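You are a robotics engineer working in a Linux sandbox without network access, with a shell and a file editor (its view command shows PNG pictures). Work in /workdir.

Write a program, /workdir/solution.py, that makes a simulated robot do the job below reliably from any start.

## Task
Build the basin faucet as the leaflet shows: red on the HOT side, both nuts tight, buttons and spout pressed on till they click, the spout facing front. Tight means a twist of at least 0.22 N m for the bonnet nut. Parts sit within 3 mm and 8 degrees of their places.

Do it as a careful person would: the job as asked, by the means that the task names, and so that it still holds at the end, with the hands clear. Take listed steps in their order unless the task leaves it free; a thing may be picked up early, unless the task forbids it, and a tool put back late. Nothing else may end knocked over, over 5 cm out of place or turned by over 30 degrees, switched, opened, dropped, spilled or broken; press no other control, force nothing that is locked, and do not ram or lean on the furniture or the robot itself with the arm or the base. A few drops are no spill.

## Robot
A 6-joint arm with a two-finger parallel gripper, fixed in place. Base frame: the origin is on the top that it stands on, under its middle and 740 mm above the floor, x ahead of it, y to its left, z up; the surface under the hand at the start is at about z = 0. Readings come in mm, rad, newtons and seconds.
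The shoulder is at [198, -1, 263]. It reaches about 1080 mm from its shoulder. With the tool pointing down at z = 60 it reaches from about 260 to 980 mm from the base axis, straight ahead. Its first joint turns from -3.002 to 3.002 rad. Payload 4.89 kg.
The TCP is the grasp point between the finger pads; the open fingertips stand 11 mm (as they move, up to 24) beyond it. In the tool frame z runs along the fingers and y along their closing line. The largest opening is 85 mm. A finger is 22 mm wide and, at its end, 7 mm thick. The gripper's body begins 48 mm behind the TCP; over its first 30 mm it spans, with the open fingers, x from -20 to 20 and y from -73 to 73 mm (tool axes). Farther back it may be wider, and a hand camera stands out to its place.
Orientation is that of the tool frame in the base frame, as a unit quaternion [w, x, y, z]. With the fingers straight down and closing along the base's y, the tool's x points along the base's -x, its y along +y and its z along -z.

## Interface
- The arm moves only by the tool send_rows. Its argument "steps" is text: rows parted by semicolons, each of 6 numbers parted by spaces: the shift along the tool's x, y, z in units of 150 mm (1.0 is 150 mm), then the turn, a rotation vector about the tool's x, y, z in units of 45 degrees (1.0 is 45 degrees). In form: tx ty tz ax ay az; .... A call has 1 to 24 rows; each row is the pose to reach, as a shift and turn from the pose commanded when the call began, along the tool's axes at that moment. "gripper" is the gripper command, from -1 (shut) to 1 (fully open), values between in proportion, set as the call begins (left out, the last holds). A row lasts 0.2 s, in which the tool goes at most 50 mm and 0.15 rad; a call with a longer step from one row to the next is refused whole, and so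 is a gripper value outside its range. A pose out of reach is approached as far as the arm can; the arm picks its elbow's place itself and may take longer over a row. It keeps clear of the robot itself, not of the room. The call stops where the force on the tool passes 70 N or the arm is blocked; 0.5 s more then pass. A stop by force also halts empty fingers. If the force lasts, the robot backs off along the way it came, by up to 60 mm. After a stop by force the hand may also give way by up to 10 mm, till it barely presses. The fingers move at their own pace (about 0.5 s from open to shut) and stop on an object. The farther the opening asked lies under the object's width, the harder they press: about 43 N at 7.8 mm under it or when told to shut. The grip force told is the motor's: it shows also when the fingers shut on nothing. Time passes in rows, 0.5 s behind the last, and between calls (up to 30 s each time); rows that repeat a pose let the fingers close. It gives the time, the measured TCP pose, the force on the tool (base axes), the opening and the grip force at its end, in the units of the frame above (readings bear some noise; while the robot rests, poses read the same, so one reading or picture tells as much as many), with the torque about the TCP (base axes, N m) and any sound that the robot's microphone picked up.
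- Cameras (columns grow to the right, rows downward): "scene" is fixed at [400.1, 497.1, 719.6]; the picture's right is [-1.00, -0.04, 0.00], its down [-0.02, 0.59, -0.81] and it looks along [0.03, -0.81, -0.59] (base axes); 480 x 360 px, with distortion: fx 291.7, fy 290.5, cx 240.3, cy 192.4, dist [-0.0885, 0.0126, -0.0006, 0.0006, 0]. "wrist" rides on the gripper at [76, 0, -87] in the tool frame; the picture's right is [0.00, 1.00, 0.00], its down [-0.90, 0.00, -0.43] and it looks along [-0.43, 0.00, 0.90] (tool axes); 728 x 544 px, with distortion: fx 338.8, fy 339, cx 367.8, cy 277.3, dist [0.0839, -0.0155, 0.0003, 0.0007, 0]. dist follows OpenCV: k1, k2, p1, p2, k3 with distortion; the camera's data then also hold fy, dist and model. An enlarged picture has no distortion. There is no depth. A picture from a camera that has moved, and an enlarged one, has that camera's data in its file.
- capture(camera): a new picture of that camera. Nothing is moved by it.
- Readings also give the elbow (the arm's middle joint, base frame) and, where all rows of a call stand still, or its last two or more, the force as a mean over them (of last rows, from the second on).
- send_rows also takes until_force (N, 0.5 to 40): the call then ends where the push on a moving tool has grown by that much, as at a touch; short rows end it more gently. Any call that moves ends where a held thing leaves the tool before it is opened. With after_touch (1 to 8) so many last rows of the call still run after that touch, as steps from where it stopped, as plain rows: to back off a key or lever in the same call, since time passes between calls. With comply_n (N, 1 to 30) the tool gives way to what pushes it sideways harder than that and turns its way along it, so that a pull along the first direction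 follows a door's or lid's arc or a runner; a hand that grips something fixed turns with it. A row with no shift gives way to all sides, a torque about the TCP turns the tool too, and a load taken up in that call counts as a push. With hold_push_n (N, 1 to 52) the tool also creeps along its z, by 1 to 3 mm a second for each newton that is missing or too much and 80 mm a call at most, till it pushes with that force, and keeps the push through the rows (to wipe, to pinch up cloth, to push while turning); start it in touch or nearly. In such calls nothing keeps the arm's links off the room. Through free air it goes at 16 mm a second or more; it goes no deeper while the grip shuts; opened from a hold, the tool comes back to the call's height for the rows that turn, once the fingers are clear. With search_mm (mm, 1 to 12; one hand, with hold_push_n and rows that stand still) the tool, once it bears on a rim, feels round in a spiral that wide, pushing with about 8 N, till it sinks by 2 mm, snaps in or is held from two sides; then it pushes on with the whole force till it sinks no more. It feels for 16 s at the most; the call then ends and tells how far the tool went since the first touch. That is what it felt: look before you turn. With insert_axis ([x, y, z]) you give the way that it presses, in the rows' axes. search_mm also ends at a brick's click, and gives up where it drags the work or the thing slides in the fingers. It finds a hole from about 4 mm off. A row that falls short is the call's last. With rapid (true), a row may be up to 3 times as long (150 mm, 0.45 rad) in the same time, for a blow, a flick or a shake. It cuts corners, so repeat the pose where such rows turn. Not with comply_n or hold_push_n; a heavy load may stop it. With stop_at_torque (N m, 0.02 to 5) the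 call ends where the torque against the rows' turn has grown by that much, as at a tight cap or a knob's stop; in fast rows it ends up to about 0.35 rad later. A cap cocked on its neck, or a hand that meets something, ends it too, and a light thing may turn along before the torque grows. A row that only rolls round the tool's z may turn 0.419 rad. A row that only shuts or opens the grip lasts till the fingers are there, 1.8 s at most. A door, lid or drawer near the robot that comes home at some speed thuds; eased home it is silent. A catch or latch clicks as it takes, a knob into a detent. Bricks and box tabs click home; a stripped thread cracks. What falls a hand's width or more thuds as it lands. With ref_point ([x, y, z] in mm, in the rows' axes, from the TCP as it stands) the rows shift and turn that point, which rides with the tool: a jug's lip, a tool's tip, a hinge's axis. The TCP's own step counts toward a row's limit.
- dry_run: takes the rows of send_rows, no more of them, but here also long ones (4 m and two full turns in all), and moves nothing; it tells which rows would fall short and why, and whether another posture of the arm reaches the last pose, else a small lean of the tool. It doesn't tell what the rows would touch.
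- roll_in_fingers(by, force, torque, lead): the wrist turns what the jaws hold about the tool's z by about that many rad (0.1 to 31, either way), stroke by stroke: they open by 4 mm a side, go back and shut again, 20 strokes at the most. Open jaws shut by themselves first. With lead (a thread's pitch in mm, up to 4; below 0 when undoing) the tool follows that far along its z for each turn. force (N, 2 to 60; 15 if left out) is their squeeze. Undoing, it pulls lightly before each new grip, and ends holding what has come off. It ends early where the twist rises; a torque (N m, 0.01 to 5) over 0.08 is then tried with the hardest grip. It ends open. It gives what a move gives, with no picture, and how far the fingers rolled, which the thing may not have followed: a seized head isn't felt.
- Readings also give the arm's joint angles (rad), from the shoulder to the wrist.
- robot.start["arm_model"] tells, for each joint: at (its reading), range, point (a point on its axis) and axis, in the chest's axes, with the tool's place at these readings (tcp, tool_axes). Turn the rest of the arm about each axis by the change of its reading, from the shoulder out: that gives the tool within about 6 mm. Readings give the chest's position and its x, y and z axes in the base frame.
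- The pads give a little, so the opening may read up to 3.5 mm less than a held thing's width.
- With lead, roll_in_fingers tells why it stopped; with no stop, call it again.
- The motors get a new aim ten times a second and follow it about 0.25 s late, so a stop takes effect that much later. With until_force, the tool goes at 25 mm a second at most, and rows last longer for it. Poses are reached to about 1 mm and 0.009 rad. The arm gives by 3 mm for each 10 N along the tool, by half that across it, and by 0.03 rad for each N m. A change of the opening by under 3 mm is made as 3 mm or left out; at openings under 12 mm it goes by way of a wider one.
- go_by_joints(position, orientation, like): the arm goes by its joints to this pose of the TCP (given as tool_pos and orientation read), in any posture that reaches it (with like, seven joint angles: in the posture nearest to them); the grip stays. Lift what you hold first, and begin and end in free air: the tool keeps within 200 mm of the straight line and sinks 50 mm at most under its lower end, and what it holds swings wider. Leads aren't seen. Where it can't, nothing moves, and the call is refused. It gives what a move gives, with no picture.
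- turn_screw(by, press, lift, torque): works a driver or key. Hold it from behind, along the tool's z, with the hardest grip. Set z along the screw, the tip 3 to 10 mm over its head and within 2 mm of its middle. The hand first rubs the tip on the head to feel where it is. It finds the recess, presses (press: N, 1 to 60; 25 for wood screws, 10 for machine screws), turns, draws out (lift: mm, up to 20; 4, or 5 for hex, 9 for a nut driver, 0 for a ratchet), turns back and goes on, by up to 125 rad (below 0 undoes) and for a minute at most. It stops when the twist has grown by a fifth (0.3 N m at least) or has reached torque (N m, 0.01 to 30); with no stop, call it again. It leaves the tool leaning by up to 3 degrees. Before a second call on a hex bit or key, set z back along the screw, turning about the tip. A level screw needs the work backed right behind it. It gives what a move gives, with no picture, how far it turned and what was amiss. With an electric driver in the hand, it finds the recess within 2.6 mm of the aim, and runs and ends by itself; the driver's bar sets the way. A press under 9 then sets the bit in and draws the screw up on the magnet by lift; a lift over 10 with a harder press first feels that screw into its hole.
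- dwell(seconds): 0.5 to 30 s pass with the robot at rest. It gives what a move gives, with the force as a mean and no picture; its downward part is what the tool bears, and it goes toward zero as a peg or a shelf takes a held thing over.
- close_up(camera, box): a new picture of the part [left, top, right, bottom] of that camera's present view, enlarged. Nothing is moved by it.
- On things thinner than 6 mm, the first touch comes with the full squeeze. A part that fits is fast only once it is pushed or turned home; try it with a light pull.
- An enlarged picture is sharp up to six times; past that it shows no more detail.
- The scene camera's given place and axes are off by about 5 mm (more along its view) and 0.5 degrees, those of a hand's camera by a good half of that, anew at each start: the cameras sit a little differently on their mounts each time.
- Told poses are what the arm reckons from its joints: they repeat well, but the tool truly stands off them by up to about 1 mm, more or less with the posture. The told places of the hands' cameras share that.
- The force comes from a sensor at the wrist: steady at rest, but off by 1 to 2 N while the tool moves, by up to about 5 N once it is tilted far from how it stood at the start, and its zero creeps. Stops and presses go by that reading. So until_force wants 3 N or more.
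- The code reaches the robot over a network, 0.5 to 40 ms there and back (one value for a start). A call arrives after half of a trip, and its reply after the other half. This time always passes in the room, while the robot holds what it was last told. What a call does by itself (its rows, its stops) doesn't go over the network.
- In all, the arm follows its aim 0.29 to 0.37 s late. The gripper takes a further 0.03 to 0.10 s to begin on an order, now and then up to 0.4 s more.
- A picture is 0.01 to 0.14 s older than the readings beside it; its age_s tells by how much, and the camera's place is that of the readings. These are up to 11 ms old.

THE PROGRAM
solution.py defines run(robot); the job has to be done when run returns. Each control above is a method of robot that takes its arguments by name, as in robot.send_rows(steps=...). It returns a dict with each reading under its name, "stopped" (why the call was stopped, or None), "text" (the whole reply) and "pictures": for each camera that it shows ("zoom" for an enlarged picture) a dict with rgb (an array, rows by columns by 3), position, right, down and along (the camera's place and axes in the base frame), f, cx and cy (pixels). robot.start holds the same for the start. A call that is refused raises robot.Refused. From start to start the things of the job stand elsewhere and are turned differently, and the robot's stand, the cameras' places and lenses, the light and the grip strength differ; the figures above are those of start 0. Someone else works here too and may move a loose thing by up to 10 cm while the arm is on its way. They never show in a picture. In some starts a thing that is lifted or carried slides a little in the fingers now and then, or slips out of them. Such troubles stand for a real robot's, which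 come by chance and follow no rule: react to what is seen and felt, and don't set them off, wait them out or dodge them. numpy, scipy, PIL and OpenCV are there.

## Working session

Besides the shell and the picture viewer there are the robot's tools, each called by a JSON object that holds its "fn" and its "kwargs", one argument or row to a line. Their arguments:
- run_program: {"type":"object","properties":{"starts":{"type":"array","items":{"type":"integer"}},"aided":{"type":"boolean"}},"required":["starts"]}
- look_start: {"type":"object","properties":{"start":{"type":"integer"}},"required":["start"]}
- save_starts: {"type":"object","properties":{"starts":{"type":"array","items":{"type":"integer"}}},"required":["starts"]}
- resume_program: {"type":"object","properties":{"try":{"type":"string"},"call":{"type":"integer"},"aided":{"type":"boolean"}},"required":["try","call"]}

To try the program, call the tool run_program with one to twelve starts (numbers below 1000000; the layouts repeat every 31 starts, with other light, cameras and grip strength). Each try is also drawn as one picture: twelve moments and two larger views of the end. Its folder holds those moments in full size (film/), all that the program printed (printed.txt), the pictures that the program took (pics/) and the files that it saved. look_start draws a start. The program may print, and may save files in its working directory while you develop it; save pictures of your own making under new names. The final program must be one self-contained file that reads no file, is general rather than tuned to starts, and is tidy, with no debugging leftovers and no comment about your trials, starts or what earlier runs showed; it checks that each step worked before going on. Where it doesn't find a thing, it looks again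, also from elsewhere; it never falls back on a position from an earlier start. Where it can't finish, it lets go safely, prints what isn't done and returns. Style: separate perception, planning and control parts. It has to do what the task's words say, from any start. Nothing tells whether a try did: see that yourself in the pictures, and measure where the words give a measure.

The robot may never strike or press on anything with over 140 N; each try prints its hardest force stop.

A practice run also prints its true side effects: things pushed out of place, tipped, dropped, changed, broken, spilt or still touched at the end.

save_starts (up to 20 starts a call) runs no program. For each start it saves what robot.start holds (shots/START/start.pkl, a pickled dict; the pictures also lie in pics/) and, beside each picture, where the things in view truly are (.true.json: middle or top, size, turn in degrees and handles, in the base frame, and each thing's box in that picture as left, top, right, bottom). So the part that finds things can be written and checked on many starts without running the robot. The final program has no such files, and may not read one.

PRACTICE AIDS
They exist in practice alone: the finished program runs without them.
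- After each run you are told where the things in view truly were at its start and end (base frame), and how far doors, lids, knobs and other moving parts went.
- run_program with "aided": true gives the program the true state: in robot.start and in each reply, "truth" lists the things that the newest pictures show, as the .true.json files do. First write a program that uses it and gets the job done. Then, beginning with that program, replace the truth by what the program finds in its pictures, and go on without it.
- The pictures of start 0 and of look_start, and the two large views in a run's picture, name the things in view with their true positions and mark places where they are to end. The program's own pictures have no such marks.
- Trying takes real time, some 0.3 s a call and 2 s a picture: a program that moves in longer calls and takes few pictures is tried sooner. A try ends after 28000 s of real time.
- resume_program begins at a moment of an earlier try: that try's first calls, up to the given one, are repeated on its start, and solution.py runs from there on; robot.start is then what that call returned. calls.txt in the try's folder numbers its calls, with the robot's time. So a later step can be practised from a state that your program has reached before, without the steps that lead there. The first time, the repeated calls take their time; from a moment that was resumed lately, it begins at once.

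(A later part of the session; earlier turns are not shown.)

View /workdir/v/sc0.png

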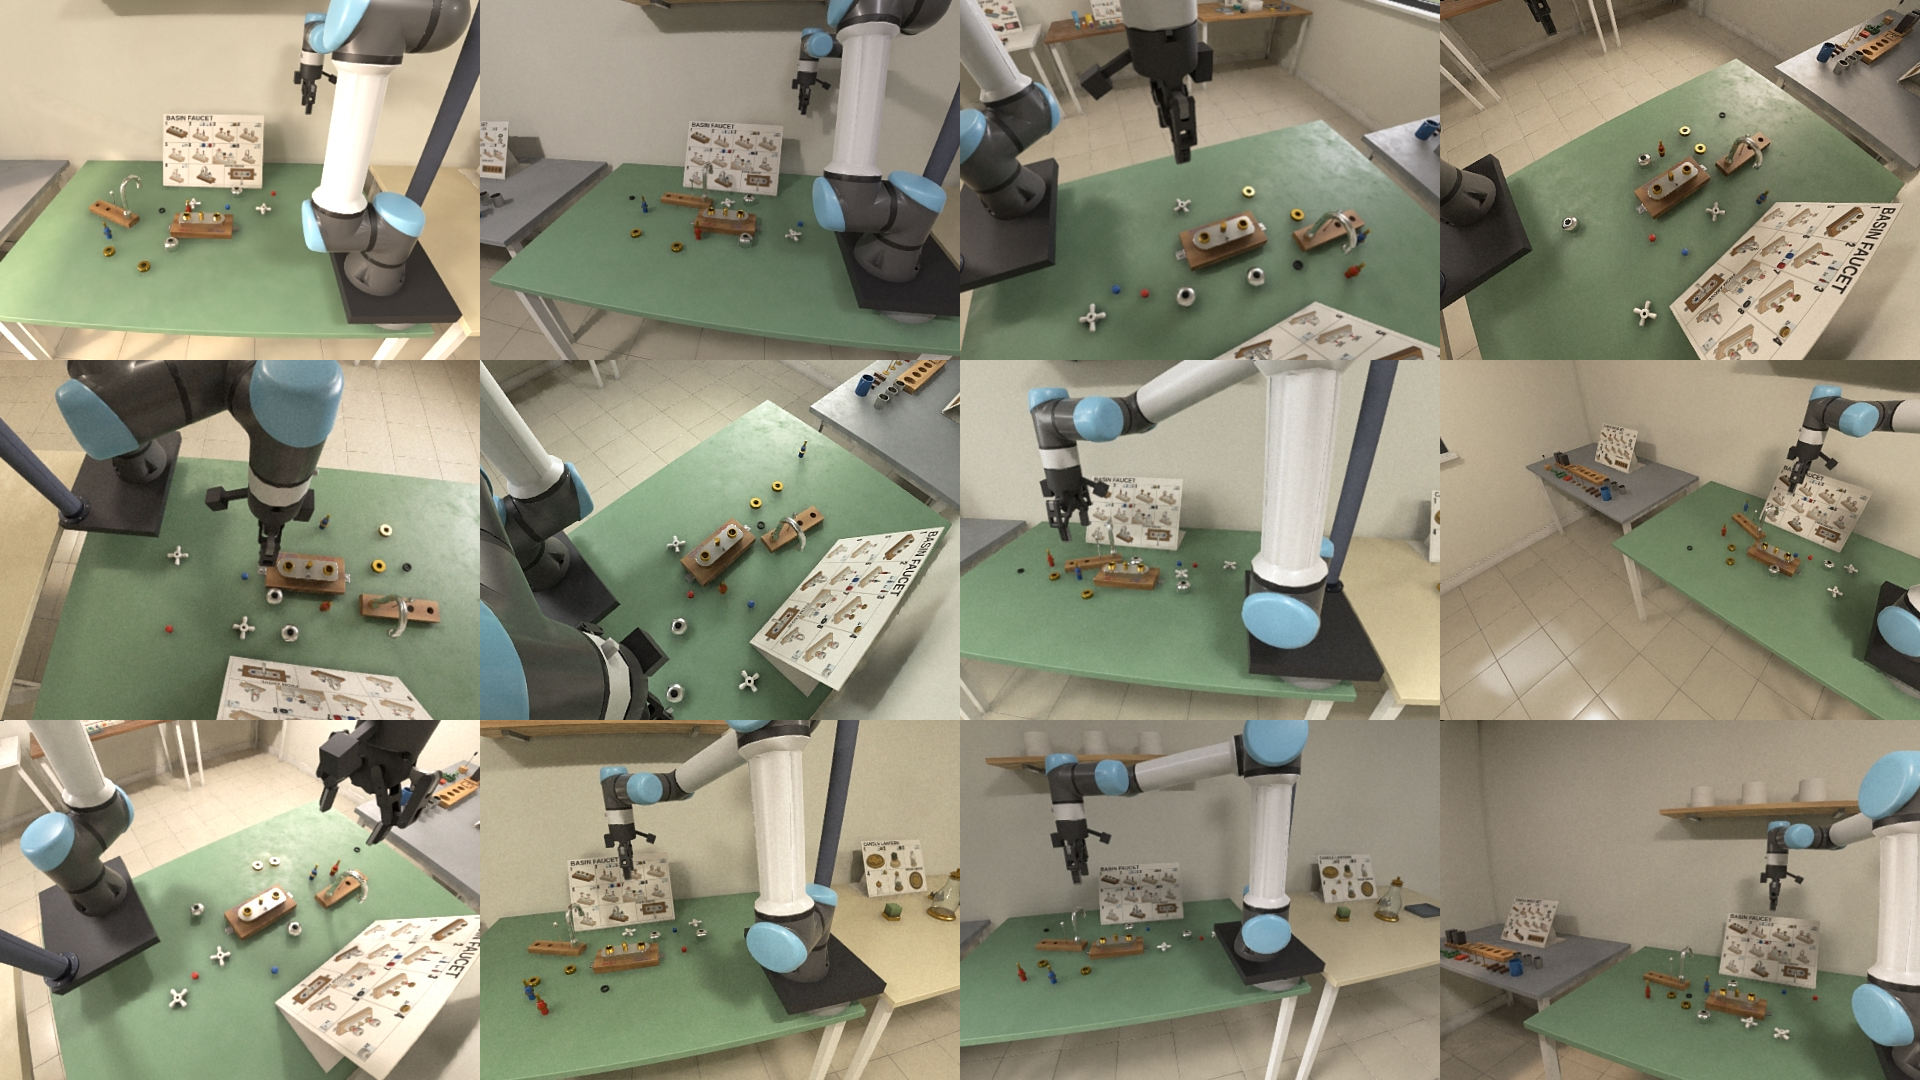

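```bash
cd /workdir; python3 -c "
import pickle,numpy as np,json,cv2,collections
D=collections.defaultdict(list)
for i in range(31):
    t=json.load(open(f'shots/{i}/pics/000_scene.true.json'))['things']
    for x in t: D[x['name']].append((i,x))
for n,l in D.items():
    c=np.array([x.get('centre',[0,0,0]) for i,x in l]); print(n,len(l),c.min(0),c.max(0),set(tuple(x['size']) for i,x in l),sorted(set(x['tilt'] for i,x in l)), set(k for i,x in l for k in x))
for n in D:
    if n in('valve cartridge','bonnet nut','cross handle','index button','trim cover','spout seal'): continue
    print(n)
    for i,x in D[n]: print('  ',i,x)
"

```

```text
valve cartridge 62 [  23. -462.   14.] [959. 838.  38.] {(25.0, 25.0, 74.0)} [0, 7, 82] {'foot_top_z', 'yaw', 'name', 'centre', 'box', 'tilt', 'size'}
trim cover 62 [  44. -513.   17.] [939. 481.  17.] {(45.0, 45.0, 34.0)} [0] {'foot_top_z', 'yaw', 'name', 'centre', 'box', 'tilt', 'size'}
cross handle 60 [  31. -566.    9.] [833. 516.   9.] {(57.0, 57.0, 18.0)} [0] {'foot_top_z', 'yaw', 'name', 'centre', 'box', 'tilt', 'size'}
spout seal 29 [ 327. -510.    5.] [979. 677.   5.] {(25.0, 25.0, 9.0)} [0] {'foot_top_z', 'yaw', 'name', 'centre', 'box', 'tilt', 'size'}
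lift rod 31 [ 346. -391.   63.] [872. 863.  63.] {(13.0, 13.0, 118.0)} [2] {'foot_top_z', 'yaw', 'name', 'centre', 'box', 'tilt', 'size'}
bonnet nut 62 [ 161. -321.    7.] [841. 827.   7.] {(36.0, 36.0, 14.0)} [0] {'foot_top_z', 'yaw', 'name', 'centre', 'box', 'tilt', 'size'}
index button 48 [ 129. -488.    8.] [848. 343.   8.] {(18.0, 18.0, 15.0)} [0] {'foot_top_z', 'yaw', 'name', 'centre', 'box', 'tilt', 'size'}
swan spout 31 [ 382. -421.   98.] [815. 805.  98.] {(25.0, 102.0, 154.0)} [3] {'foot_top_z', 'yaw', 'name', 'centre', 'box', 'tilt', 'size'}
leaflet 17 [ 473. -611.  133.] [824. 514. 133.] {(420.0, 193.0, 265.0)} [0] {'foot_top_z', 'yaw', 'name', 'centre', 'box', 'tilt', 'size'}
valve rack 9 [ 360. -380.   22.] [819. 175.  22.] {(210.0, 55.0, 44.0)} [0] {'foot_top_z', 'yaw', 'name', 'centre', 'box', 'tilt', 'size'}
lift rod
   0 {'name': 'lift rod', 'centre': [872.0, -306.0, 63.0], 'size': [13.0, 13.0, 118.0], 'yaw': 155.0, 'tilt': 2, 'foot_top_z': [4.0, 122.0], 'box': [110, 190, 119, 213]}
   1 {'name': 'lift rod', 'centre': [652.0, -330.0, 63.0], 'size': [13.0, 13.0, 118.0], 'yaw': 174.0, 'tilt': 2, 'foot_top_z': [4.0, 122.0], 'box': [210, 177, 214, 199]}
   2 {'name': 'lift rod', 'centre': [814.0, -340.0, 63.0], 'size': [13.0, 13.0, 118.0], 'yaw': 180.0, 'tilt': 2, 'foot_top_z': [4.0, 122.0], 'box': [363, 209, 383, 231]}
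   3 {'name': 'lift rod', 'centre': [786.0, -302.0, 63.0], 'size': [13.0, 13.0, 118.0], 'yaw': -179.0, 'tilt': 2, 'foot_top_z': [4.0, 122.0], 'box': [299, 133, 311, 155]}
   4 {'name': 'lift rod', 'centre': [781.0, -336.0, 63.0], 'size': [13.0, 13.0, 118.0], 'yaw': 179.0, 'tilt': 2, 'foot_top_z': [4.0, 122.0], 'box': [391, 236, 415, 247]}
   5 {'name': 'lift rod', 'centre': [643.0, -357.0, 63.0], 'size': [13.0, 13.0, 118.0], 'yaw': 169.0, 'tilt': 2, 'foot_top_z': [4.0, 122.0], 'box': [306, 152, 318, 171]}
   6 {'name': 'lift rod', 'centre': [690.0, -350.0, 63.0], 'size': [13.0, 13.0, 118.0], 'yaw': -157.0, 'tilt': 2, 'foot_top_z': [4.0, 122.0], 'box': [134, 175, 141, 200]}
   7 {'name': 'lift rod', 'centre': [725.0, -292.0, 63.0], 'size': [13.0, 13.0, 118.0], 'yaw': 156.0, 'tilt': 2, 'foot_top_z': [4.0, 122.0]}
   8 {'name': 'lift rod', 'centre': [714.0, -340.0, 63.0], 'size': [13.0, 13.0, 118.0], 'yaw': 180.0, 'tilt': 2, 'foot_top_z': [4.0, 122.0]}
   9 {'name': 'lift rod', 'centre': [794.0, -372.0, 63.0], 'size': [13.0, 13.0, 118.0], 'yaw': 163.0, 'tilt': 2, 'foot_top_z': [4.0, 122.0], 'box': [73, 202, 83, 226]}
   10 {'name': 'lift rod', 'centre': [766.0, -326.0, 63.0], 'size': [13.0, 13.0, 118.0], 'yaw': 166.0, 'tilt': 2, 'foot_top_z': [4.0, 122.0], 'box': [100, 202, 108, 223]}
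   11 {'name': 'lift rod', 'centre': [849.0, -340.0, 63.0], 'size': [13.0, 13.0, 118.0], 'yaw': 173.0, 'tilt': 2, 'foot_top_z': [4.0, 122.0], 'box': [230, 238, 233, 259]}
   12 {'name': 'lift rod', 'centre': [410.0, 57.0, 63.0], 'size': [13.0, 13.0, 118.0], 'yaw': -35.0, 'tilt': 2, 'foot_top_z': [4.0, 122.0], 'box': [154, 200, 163, 231]}
   13 {'name': 'lift rod', 'centre': [554.0, -390.0, 63.0], 'size': [13.0, 13.0, 118.0], 'yaw': 156.0, 'tilt': 2, 'foot_top_z': [4.0, 122.0], 'box': [331, 217, 348, 235]}
   14 {'name': 'lift rod', 'centre': [581.0, -352.0, 63.0], 'size': [13.0, 13.0, 118.0], 'yaw': -176.0, 'tilt': 2, 'foot_top_z': [4.0, 122.0], 'box': [310, 257, 324, 268]}
   15 {'name': 'lift rod', 'centre': [724.0, -360.0, 63.0], 'size': [13.0, 13.0, 118.0], 'yaw': -177.0, 'tilt': 2, 'foot_top_z': [4.0, 122.0], 'box': [368, 291, 392, 309]}
   16 {'name': 'lift rod', 'centre': [346.0, 863.0, 63.0], 'size': [13.0, 13.0, 118.0], 'yaw': -96.0, 'tilt': 2, 'foot_top_z': [4.0, 122.0], 'box': [199, 177, 205, 200]}
   17 {'name': 'lift rod', 'centre': [792.0, -365.0, 63.0], 'size': [13.0, 13.0, 118.0], 'yaw': 157.0, 'tilt': 2, 'foot_top_z': [4.0, 122.0]}
   18 {'name': 'lift rod', 'centre': [374.0, 56.0, 63.0], 'size': [13.0, 13.0, 118.0], 'yaw': -60.0, 'tilt': 2, 'foot_top_z': [4.0, 122.0], 'box': [132, 220, 142, 242]}
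   19 {'name': 'lift rod', 'centre': [747.0, -328.0, 63.0], 'size': [13.0, 13.0, 118.0], 'yaw': -179.0, 'tilt': 2, 'foot_top_z': [4.0, 122.0], 'box': [220, 350, 226, 372]}
   20 {'name': 'lift rod', 'centre': [707.0, -338.0, 63.0], 'size': [13.0, 13.0, 118.0], 'yaw': -162.0, 'tilt': 2, 'foot_top_z': [4.0, 122.0]}
   21 {'name': 'lift rod', 'centre': [867.0, -388.0, 63.0], 'size': [13.0, 13.0, 118.0], 'yaw': 142.0, 'tilt': 2, 'foot_top_z': [4.0, 122.0]}
   22 {'name': 'lift rod', 'centre': [786.0, -364.0, 63.0], 'size': [13.0, 13.0, 118.0], 'yaw': 176.0, 'tilt': 2, 'foot_top_z': [4.0, 122.0]}
   23 {'name': 'lift rod', 'centre': [594.0, -359.0, 63.0], 'size': [13.0, 13.0, 118.0], 'yaw': -151.0, 'tilt': 2, 'foot_top_z': [4.0, 122.0], 'box': [148, 220, 154, 246]}
   24 {'name': 'lift rod', 'centre': [852.0, -317.0, 63.0], 'size': [13.0, 13.0, 118.0], 'yaw': -161.0, 'tilt': 2, 'foot_top_z': [4.0, 122.0]}
   25 {'name': 'lift rod', 'centre': [591.0, 157.0, 63.0], 'size': [13.0, 13.0, 118.0], 'yaw': -139.0, 'tilt': 2, 'foot_top_z': [4.0, 122.0], 'box': [193, 249, 199, 270]}
   26 {'name': 'lift rod', 'centre': [805.0, -313.0, 63.0], 'size': [13.0, 13.0, 118.0], 'yaw': 176.0, 'tilt': 2, 'foot_top_z': [4.0, 122.0], 'box': [132, 137, 140, 158]}
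   27 {'name': 'lift rod', 'centre': [547.0, -44.0, 63.0], 'size': [13.0, 13.0, 118.0], 'yaw': -36.0, 'tilt': 2, 'foot_top_z': [4.0, 122.0], 'box': [147, 191, 159, 220]}
   28 {'name': 'lift rod', 'centre': [586.0, 106.0, 63.0], 'size': [13.0, 13.0, 118.0], 'yaw': -123.0, 'tilt': 2, 'foot_top_z': [4.0, 122.0], 'box': [166, 204, 176, 231]}
   29 {'name': 'lift rod', 'centre': [755.0, -349.0, 63.0], 'size': [13.0, 13.0, 118.0], 'yaw': -158.0, 'tilt': 2, 'foot_top_z': [4.0, 122.0], 'box': [279, 145, 286, 165]}
   30 {'name': 'lift rod', 'centre': [848.0, -391.0, 63.0], 'size': [13.0, 13.0, 118.0], 'yaw': 166.0, 'tilt': 2, 'foot_top_z': [4.0, 122.0], 'box': [246, 110, 250, 133]}
swan spout
   0 {'name': 'swan spout', 'centre': [806.0, -321.0, 98.0], 'size': [25.0, 102.0, 154.0], 'yaw': -25.0, 'tilt': 3, 'foot_top_z': [18.0, 178.0], 'box': [121, 174, 143, 220]}
   1 {'name': 'swan spout', 'centre': [594.0, -366.0, 98.0], 'size': [25.0, 102.0, 154.0], 'yaw': -6.0, 'tilt': 3, 'foot_top_z': [18.0, 178.0], 'box': [222, 161, 233, 202]}
   2 {'name': 'swan spout', 'centre': [760.0, -382.0, 98.0], 'size': [25.0, 102.0, 154.0], 'yaw': 0.0, 'tilt': 3, 'foot_top_z': [18.0, 178.0], 'box': [342, 212, 397, 257]}
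   3 {'name': 'swan spout', 'centre': [733.0, -345.0, 98.0], 'size': [25.0, 102.0, 154.0], 'yaw': 1.0, 'tilt': 3, 'foot_top_z': [18.0, 178.0], 'box': [284, 136, 323, 170]}
   4 {'name': 'swan spout', 'centre': [726.0, -376.0, 98.0], 'size': [25.0, 102.0, 154.0], 'yaw': -2.0, 'tilt': 3, 'foot_top_z': [18.0, 178.0], 'box': [366, 234, 408, 279]}
   5 {'name': 'swan spout', 'centre': [583.0, -389.0, 98.0], 'size': [25.0, 102.0, 154.0], 'yaw': -11.0, 'tilt': 3, 'foot_top_z': [18.0, 178.0], 'box': [289, 157, 326, 191]}
   6 {'name': 'swan spout', 'centre': [656.0, -410.0, 98.0], 'size': [25.0, 102.0, 154.0], 'yaw': 23.0, 'tilt': 3, 'foot_top_z': [18.0, 178.0], 'box': [146, 156, 158, 199]}
   7 {'name': 'swan spout', 'centre': [659.0, -308.0, 98.0], 'size': [25.0, 102.0, 154.0], 'yaw': -24.0, 'tilt': 3, 'foot_top_z': [18.0, 178.0], 'box': [316, 144, 339, 175]}
   8 {'name': 'swan spout', 'centre': [660.0, -382.0, 98.0], 'size': [25.0, 102.0, 154.0], 'yaw': 0.0, 'tilt': 3, 'foot_top_z': [18.0, 178.0], 'box': [323, 150, 368, 184]}
   9 {'name': 'swan spout', 'centre': [731.0, -396.0, 98.0], 'size': [25.0, 102.0, 154.0], 'yaw': -17.0, 'tilt': 3, 'foot_top_z': [18.0, 178.0], 'box': [86, 183, 105, 229]}
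   10 {'name': 'swan spout', 'centre': [704.0, -353.0, 98.0], 'size': [25.0, 102.0, 154.0], 'yaw': -14.0, 'tilt': 3, 'foot_top_z': [18.0, 178.0], 'box': [112, 186, 126, 225]}
   11 {'name': 'swan spout', 'centre': [791.0, -374.0, 98.0], 'size': [25.0, 102.0, 154.0], 'yaw': -7.0, 'tilt': 3, 'foot_top_z': [18.0, 178.0], 'box': [238, 225, 254, 263]}
   12 {'name': 'swan spout', 'centre': [478.0, 60.0, 98.0], 'size': [25.0, 102.0, 154.0], 'yaw': 145.0, 'tilt': 3, 'foot_top_z': [18.0, 178.0], 'box': [173, 170, 187, 232]}
   13 {'name': 'swan spout', 'centre': [488.0, -407.0, 98.0], 'size': [25.0, 102.0, 154.0], 'yaw': -24.0, 'tilt': 3, 'foot_top_z': [18.0, 178.0], 'box': [308, 214, 343, 258]}
   14 {'name': 'swan spout', 'centre': [530.0, -397.0, 98.0], 'size': [25.0, 102.0, 154.0], 'yaw': 4.0, 'tilt': 3, 'foot_top_z': [18.0, 178.0], 'box': [286, 257, 310, 302]}
   15 {'name': 'swan spout', 'centre': [673.0, -404.0, 98.0], 'size': [25.0, 102.0, 154.0], 'yaw': 3.0, 'tilt': 3, 'foot_top_z': [18.0, 178.0], 'box': [340, 292, 404, 355]}
   16 {'name': 'swan spout', 'centre': [382.0, 805.0, 98.0], 'size': [25.0, 102.0, 154.0], 'yaw': 84.0, 'tilt': 3, 'foot_top_z': [18.0, 178.0], 'box': [211, 163, 236, 212]}
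   17 {'name': 'swan spout', 'centre': [726.0, -382.0, 98.0], 'size': [25.0, 102.0, 154.0], 'yaw': -23.0, 'tilt': 3, 'foot_top_z': [18.0, 178.0], 'box': [260, 188, 279, 222]}
   18 {'name': 'swan spout', 'centre': [437.0, 30.0, 98.0], 'size': [25.0, 102.0, 154.0], 'yaw': 120.0, 'tilt': 3, 'foot_top_z': [18.0, 178.0], 'box': [147, 195, 168, 249]}
   19 {'name': 'swan spout', 'centre': [694.0, -370.0, 98.0], 'size': [25.0, 102.0, 154.0], 'yaw': 1.0, 'tilt': 3, 'foot_top_z': [18.0, 178.0], 'box': [203, 331, 238, 360]}
   20 {'name': 'swan spout', 'centre': [669.0, -394.0, 98.0], 'size': [25.0, 102.0, 154.0], 'yaw': 18.0, 'tilt': 3, 'foot_top_z': [18.0, 178.0], 'box': [206, 153, 212, 187]}
   21 {'name': 'swan spout', 'centre': [799.0, -388.0, 98.0], 'size': [25.0, 102.0, 154.0], 'yaw': -39.0, 'tilt': 3, 'foot_top_z': [18.0, 178.0], 'box': [178, 142, 195, 173]}
   22 {'name': 'swan spout', 'centre': [729.0, -402.0, 98.0], 'size': [25.0, 102.0, 154.0], 'yaw': -4.0, 'tilt': 3, 'foot_top_z': [18.0, 178.0], 'box': [201, 131, 210, 165]}
   23 {'name': 'swan spout', 'centre': [567.0, -421.0, 98.0], 'size': [25.0, 102.0, 154.0], 'yaw': 28.0, 'tilt': 3, 'foot_top_z': [18.0, 178.0], 'box': [153, 197, 172, 243]}
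   24 {'name': 'swan spout', 'centre': [815.0, -374.0, 98.0], 'size': [25.0, 102.0, 154.0], 'yaw': 19.0, 'tilt': 3, 'foot_top_z': [18.0, 178.0], 'box': [303, 147, 343, 181]}
   25 {'name': 'swan spout', 'centre': [579.0, 90.0, 98.0], 'size': [25.0, 102.0, 154.0], 'yaw': 41.0, 'tilt': 3, 'foot_top_z': [18.0, 178.0], 'box': [195, 221, 216, 265]}
   26 {'name': 'swan spout', 'centre': [748.0, -350.0, 98.0], 'size': [25.0, 102.0, 154.0], 'yaw': -5.0, 'tilt': 3, 'foot_top_z': [18.0, 177.0], 'box': [142, 119, 156, 159]}
   27 {'name': 'swan spout', 'centre': [615.0, -41.0, 98.0], 'size': [25.0, 102.0, 154.0], 'yaw': 144.0, 'tilt': 3, 'foot_top_z': [18.0, 178.0], 'box': [165, 158, 183, 220]}
   28 {'name': 'swan spout', 'centre': [592.0, 38.0, 98.0], 'size': [25.0, 102.0, 154.0], 'yaw': 57.0, 'tilt': 3, 'foot_top_z': [18.0, 178.0], 'box': [157, 170, 193, 220]}
   29 {'name': 'swan spout', 'centre': [721.0, -408.0, 98.0], 'size': [25.0, 102.0, 154.0], 'yaw': 22.0, 'tilt': 3, 'foot_top_z': [18.0, 178.0], 'box': [275, 144, 314, 180]}
   30 {'name': 'swan spout', 'centre': [786.0, -419.0, 98.0], 'size': [25.0, 102.0, 154.0], 'yaw': -14.0, 'tilt': 3, 'foot_top_z': [18.0, 178.0], 'box': [238, 104, 269, 142]}
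leaflet
   1 {'name': 'leaflet', 'centre': [520.0, -548.0, 133.0], 'size': [420.0, 193.0, 265.0], 'yaw': 178.0, 'tilt': 0, 'foot_top_z': [0.0, 265.0], 'box': [203, 121, 303, 196]}
   2 {'name': 'leaflet', 'centre': [485.0, -592.0, 133.0], 'size': [420.0, 193.0, 265.0], 'yaw': -176.0, 'tilt': 0, 'foot_top_z': [0.0, 265.0], 'box': [175, 292, 504, 398]}
   4 {'name': 'leaflet', 'centre': [576.0, -596.0, 133.0], 'size': [420.0, 193.0, 265.0], 'yaw': 178.0, 'tilt': 0, 'foot_top_z': [0.0, 265.0], 'box': [207, 290, 462, 397]}
   7 {'name': 'leaflet', 'centre': [526.0, -504.0, 133.0], 'size': [420.0, 193.0, 265.0], 'yaw': 179.0, 'tilt': 0, 'foot_top_z': [0.0, 265.0], 'box': [318, 103, 434, 193]}
   8 {'name': 'leaflet', 'centre': [534.0, -591.0, 133.0], 'size': [420.0, 193.0, 265.0], 'yaw': -179.0, 'tilt': 0, 'foot_top_z': [0.0, 265.0], 'box': [274, 193, 505, 368]}
   9 {'name': 'leaflet', 'centre': [582.0, -607.0, 133.0], 'size': [420.0, 193.0, 265.0], 'yaw': -179.0, 'tilt': 0, 'foot_top_z': [0.0, 265.0], 'box': [87, 132, 195, 212]}
   11 {'name': 'leaflet', 'centre': [473.0, -611.0, 133.0], 'size': [420.0, 193.0, 265.0], 'yaw': 180.0, 'tilt': 0, 'foot_top_z': [0.0, 265.0], 'box': [279, 193, 380, 271]}
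   12 {'name': 'leaflet', 'centre': [773.0, 72.0, 133.0], 'size': [420.0, 193.0, 265.0], 'yaw': -48.0, 'tilt': 0, 'foot_top_z': [0.0, 265.0], 'box': [190, 100, 332, 205]}
   14 {'name': 'leaflet', 'centre': [531.0, -581.0, 133.0], 'size': [420.0, 193.0, 265.0], 'yaw': 176.0, 'tilt': 0, 'foot_top_z': [0.0, 265.0], 'box': [177, 302, 429, 398]}
   16 {'name': 'leaflet', 'centre': [572.0, 514.0, 133.0], 'size': [420.0, 193.0, 265.0], 'yaw': -102.0, 'tilt': 0, 'foot_top_z': [0.0, 265.0], 'box': [264, 107, 456, 274]}
   17 {'name': 'leaflet', 'centre': [623.0, -579.0, 133.0], 'size': [420.0, 193.0, 265.0], 'yaw': -179.0, 'tilt': 0, 'foot_top_z': [0.0, 265.0], 'box': [255, 147, 355, 226]}
   18 {'name': 'leaflet', 'centre': [776.0, 23.0, 133.0], 'size': [420.0, 193.0, 265.0], 'yaw': -38.0, 'tilt': 0, 'foot_top_z': [0.0, 265.0], 'box': [173, 110, 303, 210]}
   22 {'name': 'leaflet', 'centre': [573.0, -611.0, 133.0], 'size': [420.0, 193.0, 265.0], 'yaw': 179.0, 'tilt': 0, 'foot_top_z': [0.0, 265.0], 'box': [204, 93, 288, 157]}
   25 {'name': 'leaflet', 'centre': [569.0, -220.0, 133.0], 'size': [420.0, 193.0, 265.0], 'yaw': -132.0, 'tilt': 0, 'foot_top_z': [0.0, 265.0], 'box': [166, 138, 267, 239]}
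   26 {'name': 'leaflet', 'centre': [483.0, -603.0, 133.0], 'size': [420.0, 193.0, 265.0], 'yaw': 178.0, 'tilt': 0, 'foot_top_z': [0.0, 265.0], 'box': [168, 63, 264, 132]}
   27 {'name': 'leaflet', 'centre': [824.0, 27.0, 133.0], 'size': [420.0, 193.0, 265.0], 'yaw': -41.0, 'tilt': 0, 'foot_top_z': [0.0, 265.0], 'box': [137, 80, 288, 188]}
   28 {'name': 'leaflet', 'centre': [577.0, -243.0, 133.0], 'size': [420.0, 193.0, 265.0], 'yaw': -135.0, 'tilt': 0, 'foot_top_z': [0.0, 265.0], 'box': [115, 74, 252, 200]}
valve rack
   6 {'name': 'valve rack', 'centre': [714.0, -340.0, 22.0], 'size': [210.0, 55.0, 44.0], 'yaw': -157.0, 'tilt': 0, 'foot_top_z': [0.0, 44.0], 'box': [104, 193, 163, 213]}
   7 {'name': 'valve rack', 'centre': [749.0, -302.0, 22.0], 'size': [210.0, 55.0, 44.0], 'yaw': 156.0, 'tilt': 0, 'foot_top_z': [0.0, 44.0], 'box': [291, 153, 326, 180]}
   8 {'name': 'valve rack', 'centre': [740.0, -340.0, 22.0], 'size': [210.0, 55.0, 44.0], 'yaw': 180.0, 'tilt': 0, 'foot_top_z': [0.0, 44.0], 'box': [313, 148, 369, 189]}
   9 {'name': 'valve rack', 'centre': [819.0, -380.0, 22.0], 'size': [210.0, 55.0, 44.0], 'yaw': 163.0, 'tilt': 0, 'foot_top_z': [0.0, 44.0], 'box': [47, 220, 107, 236]}
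   12 {'name': 'valve rack', 'centre': [388.0, 71.0, 22.0], 'size': [210.0, 55.0, 44.0], 'yaw': -35.0, 'tilt': 0, 'foot_top_z': [0.0, 44.0], 'box': [112, 221, 193, 247]}
   14 {'name': 'valve rack', 'centre': [608.0, -350.0, 22.0], 'size': [210.0, 55.0, 44.0], 'yaw': -176.0, 'tilt': 0, 'foot_top_z': [0.0, 44.0], 'box': [280, 256, 361, 280]}
   18 {'name': 'valve rack', 'centre': [360.0, 78.0, 22.0], 'size': [210.0, 55.0, 44.0], 'yaw': -60.0, 'tilt': 0, 'foot_top_z': [0.0, 44.0], 'box': [99, 227, 171, 258]}
   25 {'name': 'valve rack', 'centre': [611.0, 175.0, 22.0], 'size': [210.0, 55.0, 44.0], 'yaw': -139.0, 'tilt': 0, 'foot_top_z': [0.0, 44.0], 'box': [159, 254, 222, 299]}
   27 {'name': 'valve rack', 'centre': [526.0, -29.0, 22.0], 'size': [210.0, 55.0, 44.0], 'yaw': -36.0, 'tilt': 0, 'foot_top_z': [0.0, 44.0], 'box': [108, 208, 189, 238]}
```

{"fn": "look_start", "kwargs": {
  "start": 7
}}

```text
time: 0.0
tool_pos: [561.7, -169.3, 355.4]
orientation: [0.0, 0.0, 1.0, 0.0]
wrist_force: [0.0, 0.0, 0.0]
moment: [0.0, 0.0, 0.0]
width: 85.1
gripper_force: 0.2
joint angles: [-0.581, 0.072, 0.0, 1.728, 1.801, 1.571, -0.581]
elbow: [88.9, -10.9, 686.9]
chest position: [-0.0, -0.0, 262.9]
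chest axes: [[1.0, 0.0, 0.0], [0.0, 1.0, 0.0], [0.0, 0.0, 1.0]]
pictures: runs/003_start7/pics/000_scene.png, runs/003_start7/pics/000_wrist.png
```

View /workdir/runs/003_start7/pics/000_wrist.png

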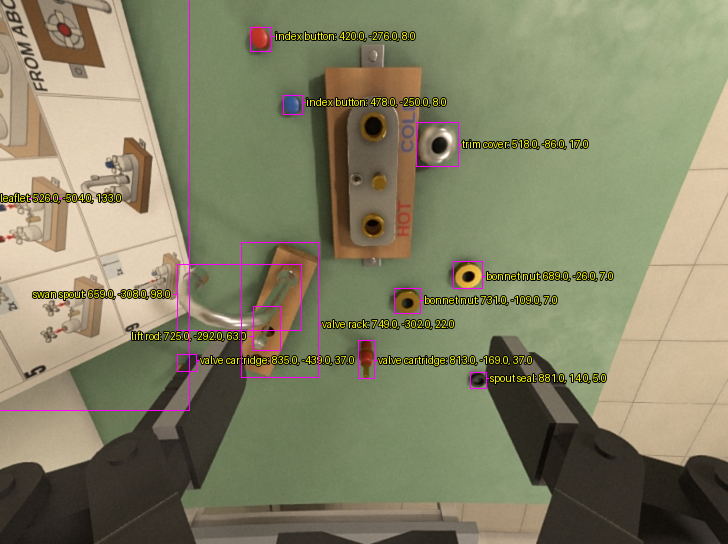

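```bash
cd /workdir; python3 -c "
import pickle,numpy as np,json,cv2
ims=[pickle.load(open(f'shots/{i}/start.pkl','rb'))['pictures']['scene']['rgb'].copy() for i in range(31)]
for i,m in enumerate(ims): cv2.putText(m,str(i),(5,25),0,0.9,(255,0,0),2)
ims+= [ims[0]*0]*5
for k in range(3):
    rows=[np.hstack(ims[k*12+r*4:k*12+r*4+4]) for r in range(3)]
    cv2.imwrite(f'v/sc{k}.png',np.vstack(rows)[:,:,::-1])
for i in range(31):
    t=json.load(open(f'shots/{i}/pics/000_scene.true.json'))['things']
    print(i,[(x['centre'],x['tilt']) for x in t if x['name']=='valve cartridge'])
"

```

```text
0 [([609.0, -323.0, 38.0], 7), ([869.0, -200.0, 37.0], 0)]
1 [([580.0, -123.0, 37.0], 0), ([822.0, -244.0, 37.0], 0)]
2 [([807.0, -462.0, 37.0], 0), ([889.0, -398.0, 37.0], 0)]
3 [([595.0, -137.0, 37.0], 0), ([728.0, -453.0, 37.0], 0)]
4 [([601.0, -350.0, 37.0], 0), ([603.0, -106.0, 37.0], 0)]
5 [([376.0, -353.0, 37.0], 0), ([939.0, -183.0, 37.0], 0)]
6 [([879.0, -313.0, 37.0], 0), ([725.0, -243.0, 37.0], 0)]
7 [([813.0, -169.0, 37.0], 0), ([835.0, -439.0, 37.0], 0)]
8 [([766.0, -272.0, 37.0], 0), ([686.0, -245.0, 37.0], 0)]
9 [([761.0, -66.0, 37.0], 0), ([820.0, -133.0, 37.0], 0)]
10 [([871.0, -124.0, 37.0], 0), ([756.0, -91.0, 37.0], 0)]
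11 [([886.0, -199.0, 37.0], 0), ([686.0, -332.0, 37.0], 0)]
12 [([449.0, 187.0, 37.0], 0), ([652.0, -50.0, 37.0], 0)]
13 [([537.0, -424.0, 37.0], 0), ([611.0, -217.0, 37.0], 0)]
14 [([795.0, -262.0, 37.0], 0), ([959.0, -219.0, 37.0], 0)]
15 [([913.0, -272.0, 37.0], 0), ([563.0, -397.0, 37.0], 0)]
16 [([23.0, 838.0, 37.0], 0), ([194.0, 672.0, 14.0], 82)]
17 [([838.0, -48.0, 37.0], 0), ([584.0, -356.0, 37.0], 0)]
18 [([430.0, 258.0, 37.0], 0), ([391.0, -208.0, 37.0], 0)]
19 [([538.0, -409.0, 37.0], 0), ([766.0, -450.0, 37.0], 0)]
20 [([797.0, -430.0, 37.0], 0), ([474.0, -429.0, 37.0], 0)]
21 [([926.0, -188.0, 37.0], 0), ([570.0, -349.0, 37.0], 0)]
22 [([687.0, -149.0, 37.0], 0), ([817.0, -210.0, 37.0], 0)]
23 [([767.0, -400.0, 37.0], 0), ([794.0, -141.0, 37.0], 0)]
24 [([703.0, -191.0, 37.0], 0), ([621.0, -420.0, 37.0], 0)]
25 [([500.0, 179.0, 37.0], 0), ([669.0, 33.0, 37.0], 0)]
26 [([912.0, -116.0, 37.0], 0), ([736.0, -267.0, 14.0], 82)]
27 [([444.0, -232.0, 37.0], 0), ([555.0, 48.0, 37.0], 0)]
28 [([529.0, -69.0, 37.0], 0), ([588.0, 269.0, 37.0], 0)]
29 [([727.0, -194.0, 37.0], 0), ([583.0, -315.0, 37.0], 0)]
30 [([771.0, -297.0, 37.0], 0), ([886.0, -204.0, 37.0], 0)]
```

View /workdir/v/sc1.png

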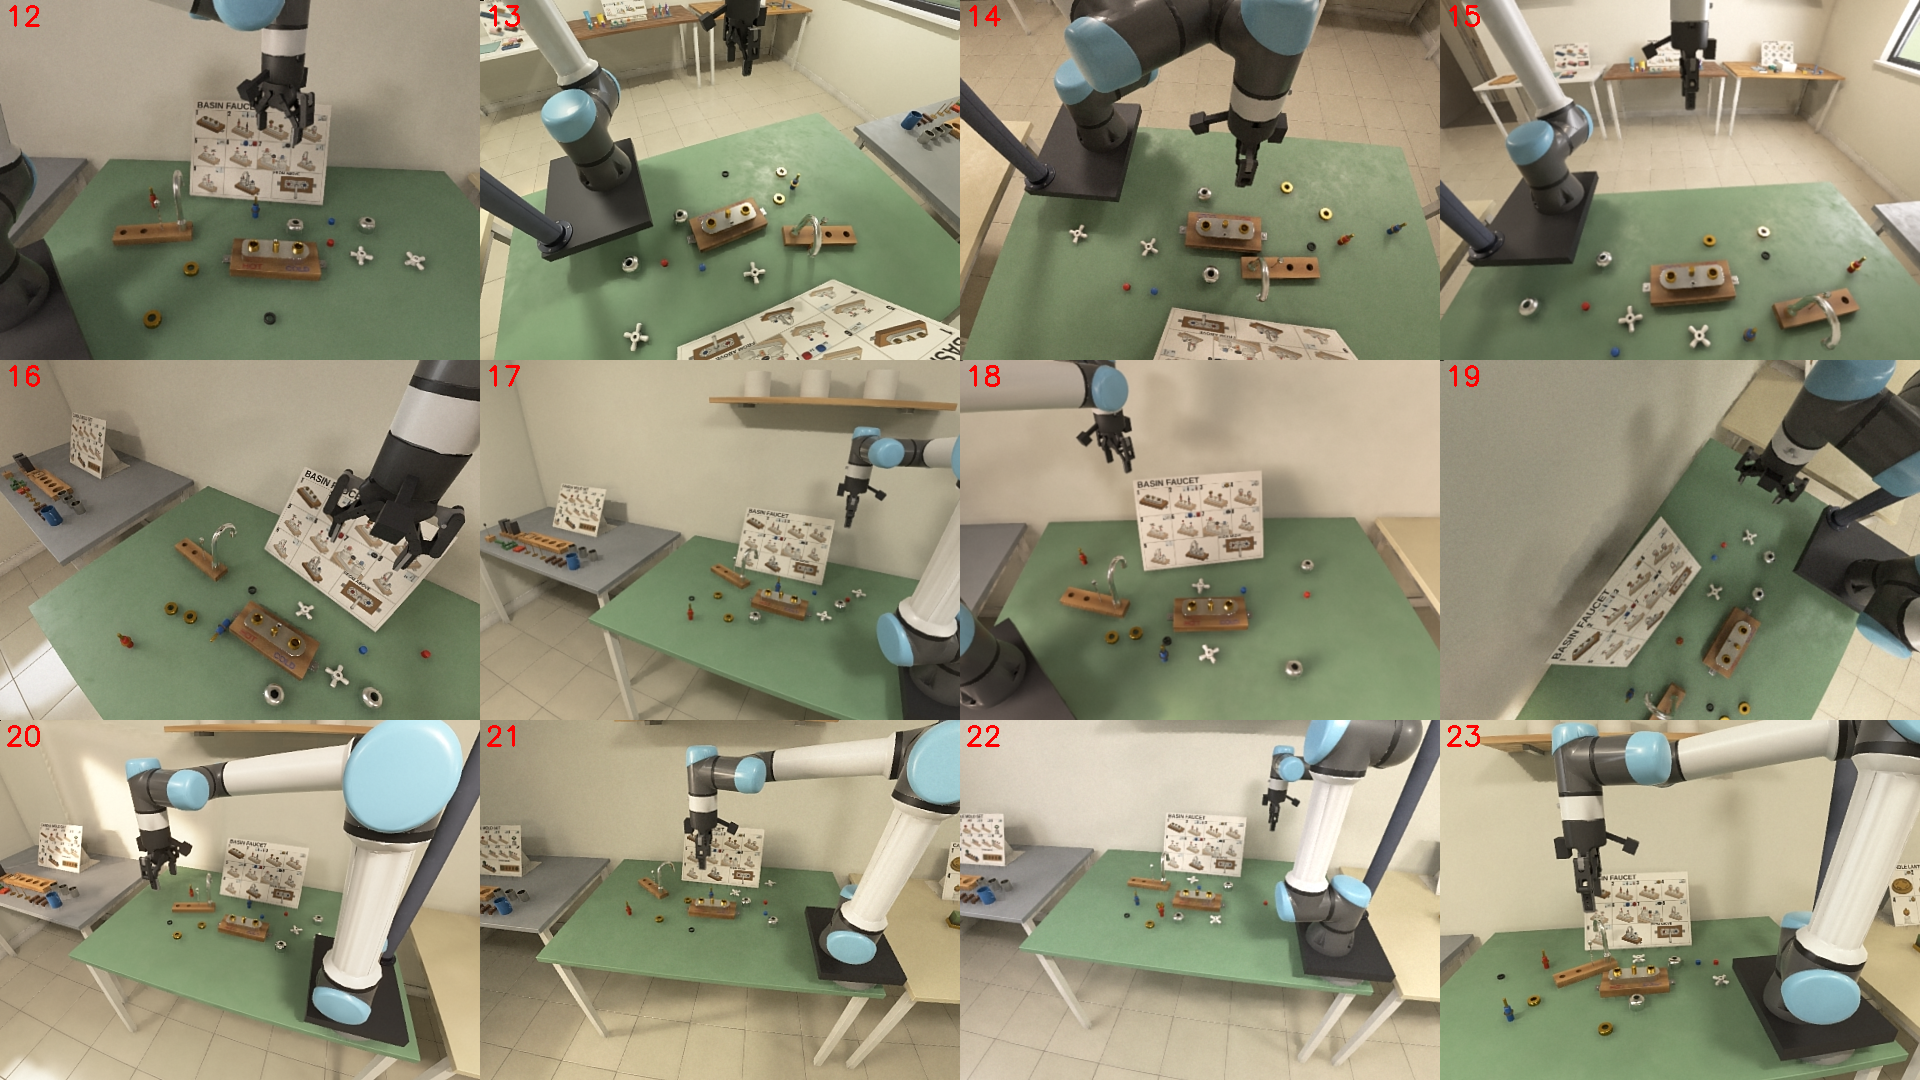

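View /workdir/v/sc2.png

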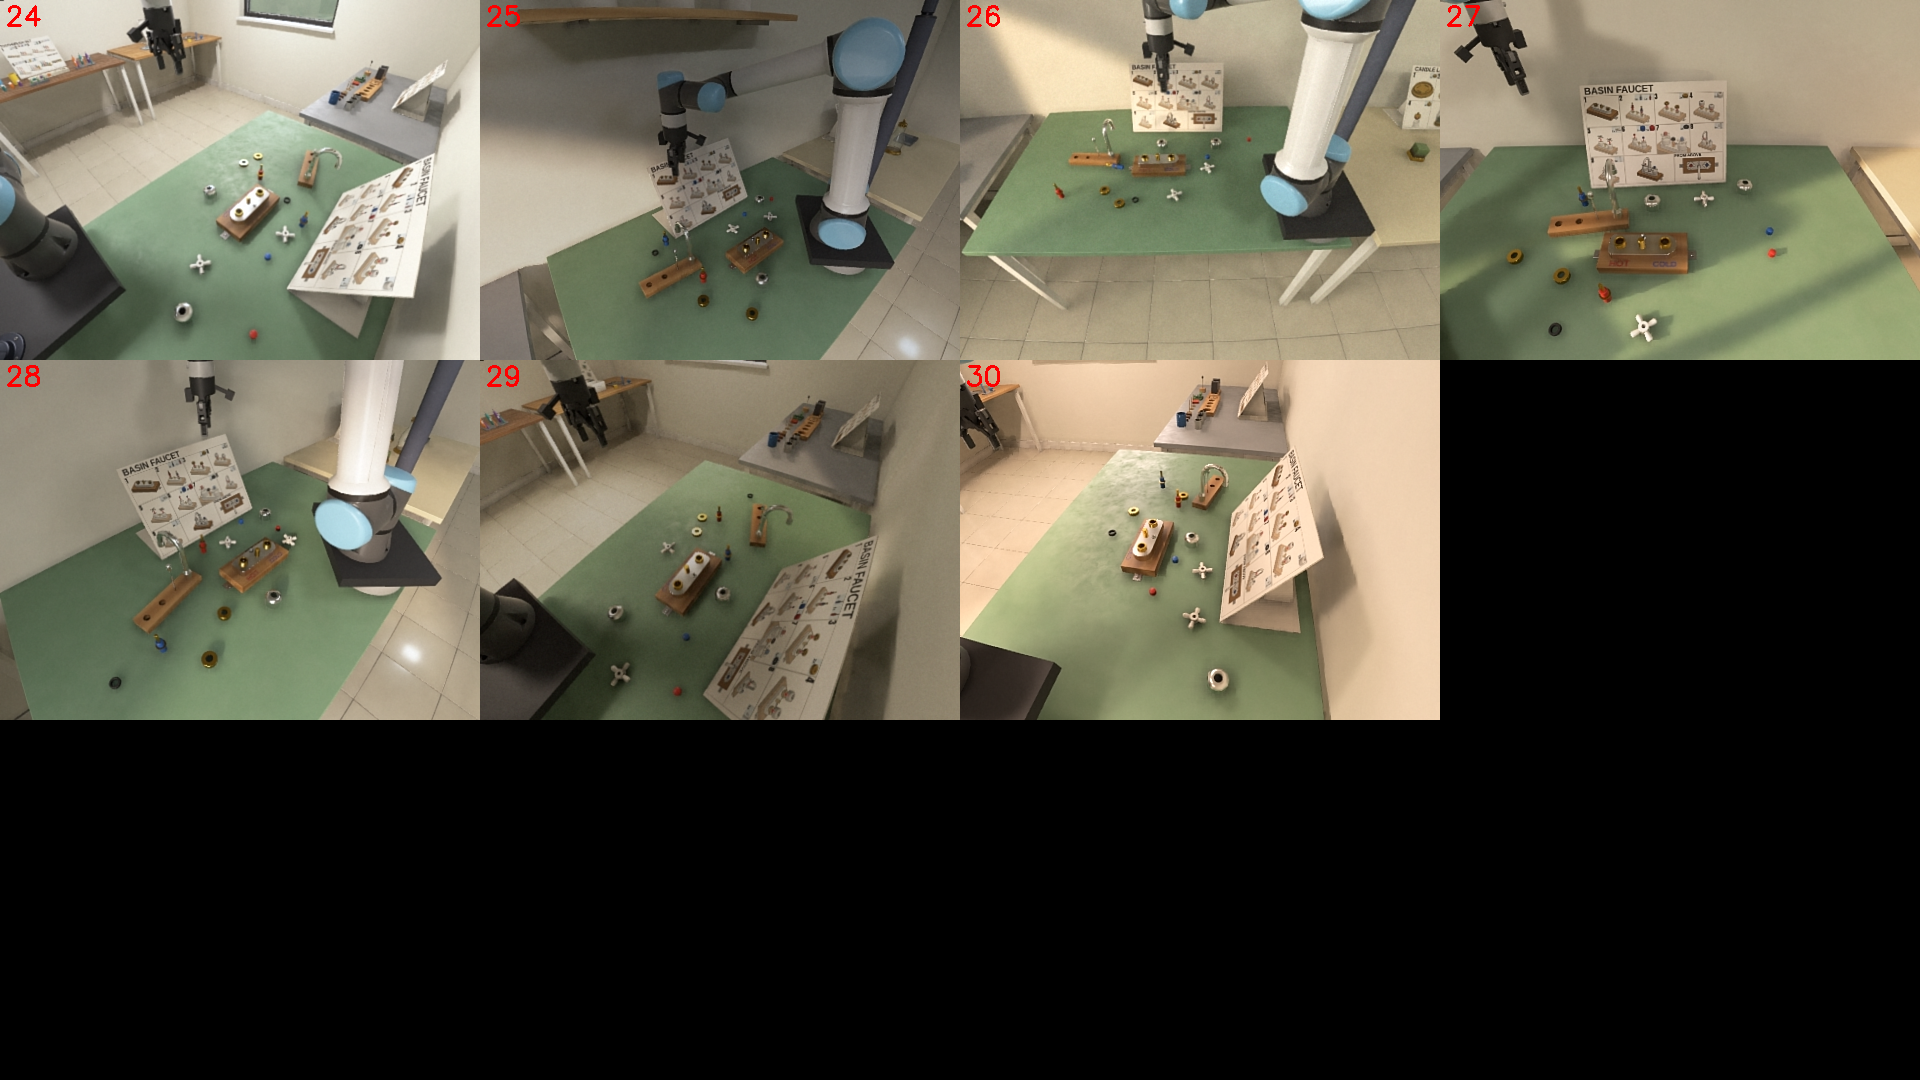

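```bash
cd /workdir; cat > dev/base.py <<'EOF'
import numpy as np, cv2, pickle, json
from scipy.spatial.transform import Rotation as Rot

def quat_to_R(q):
    return Rot.from_quat([q[1], q[2], q[3], q[0]]).as_matrix()
def R_to_quat(R):
    x, y, z, w = Rot.from_matrix(R).as_quat()
    return [w, x, y, z]
def down(yaw):
    """tool down; yaw = heading that the camera looks to (tool -x)"""
    c, s = np.cos(yaw), np.sin(yaw)
    return np.array([[-c, -s, 0], [-s, c, 0], [0, 0, -1.0]])

class Arm:
    def __init__(self, robot):
        self.robot = robot
        self.take(robot.start)
    def take(self, r):
        self.r = r
        self.p = np.array(r['tool_pos'], float)
        self.R = quat_to_R(r['orientation'])
        return r
    def go(self, p, R=None, step=45.0, turn=0.14, **kw):
        p = np.array(p, float)
        R = self.R if R is None else R
        while True:
            d = self.R.T @ (p - self.p)
            w = Rot.from_matrix(self.R.T @ R).as_rotvec()
            n = max(1, int(np.ceil(max(np.linalg.norm(d) / step, np.linalg.norm(w) / turn))))
            rows = [np.r_[d * k / n / 150, w * k / n / (np.pi / 4)] for k in range(1, min(n, 24) + 1)]
            self.take(self.robot.send_rows(steps='; '.join(' '.join('%.5f' % v for v in r) for r in rows), **kw))
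            if n <= 24 or self.r['stopped']:
                return self.r
    def cam_to(self, target, dist, yaw, tilt=0.0):
        R = down(yaw) @ Rot.from_rotvec([0, -tilt, 0]).as_matrix()
        along = R @ np.array([-0.432, 0, 0.902])
        c = np.array(target) - along * dist
        return c - R @ np.array([76, 0, -87.0]), R
EOF
cat dev/base.py > solution.py; cat >> solution.py <<'EOF'

def run(robot):
    a = Arm(robot)
    print(robot.start.keys(), robot.start.get('truth'))
    p, R = a.cam_to([526, -490, 140], 400, -np.pi/2, 0.65)
    print(p)
    r = a.go(p, R)
    print(r['text'], r.keys(), r['pictures'].keys())
    r = robot.capture(camera='wrist')
    print(r['text'], r.keys(), r['pictures'].keys())
    for y in (90, 200, 300):
        for x in (160, 300, 440):
            r = robot.close_up(camera='wrist', box=[x, y, x+160, y+120])
    print(r['text'], r.keys(), {k:(v.shape if k=='rgb' else v) for k,v in r['pictures']['zoom'].items()})
EOF
```

```text
(no output)
```

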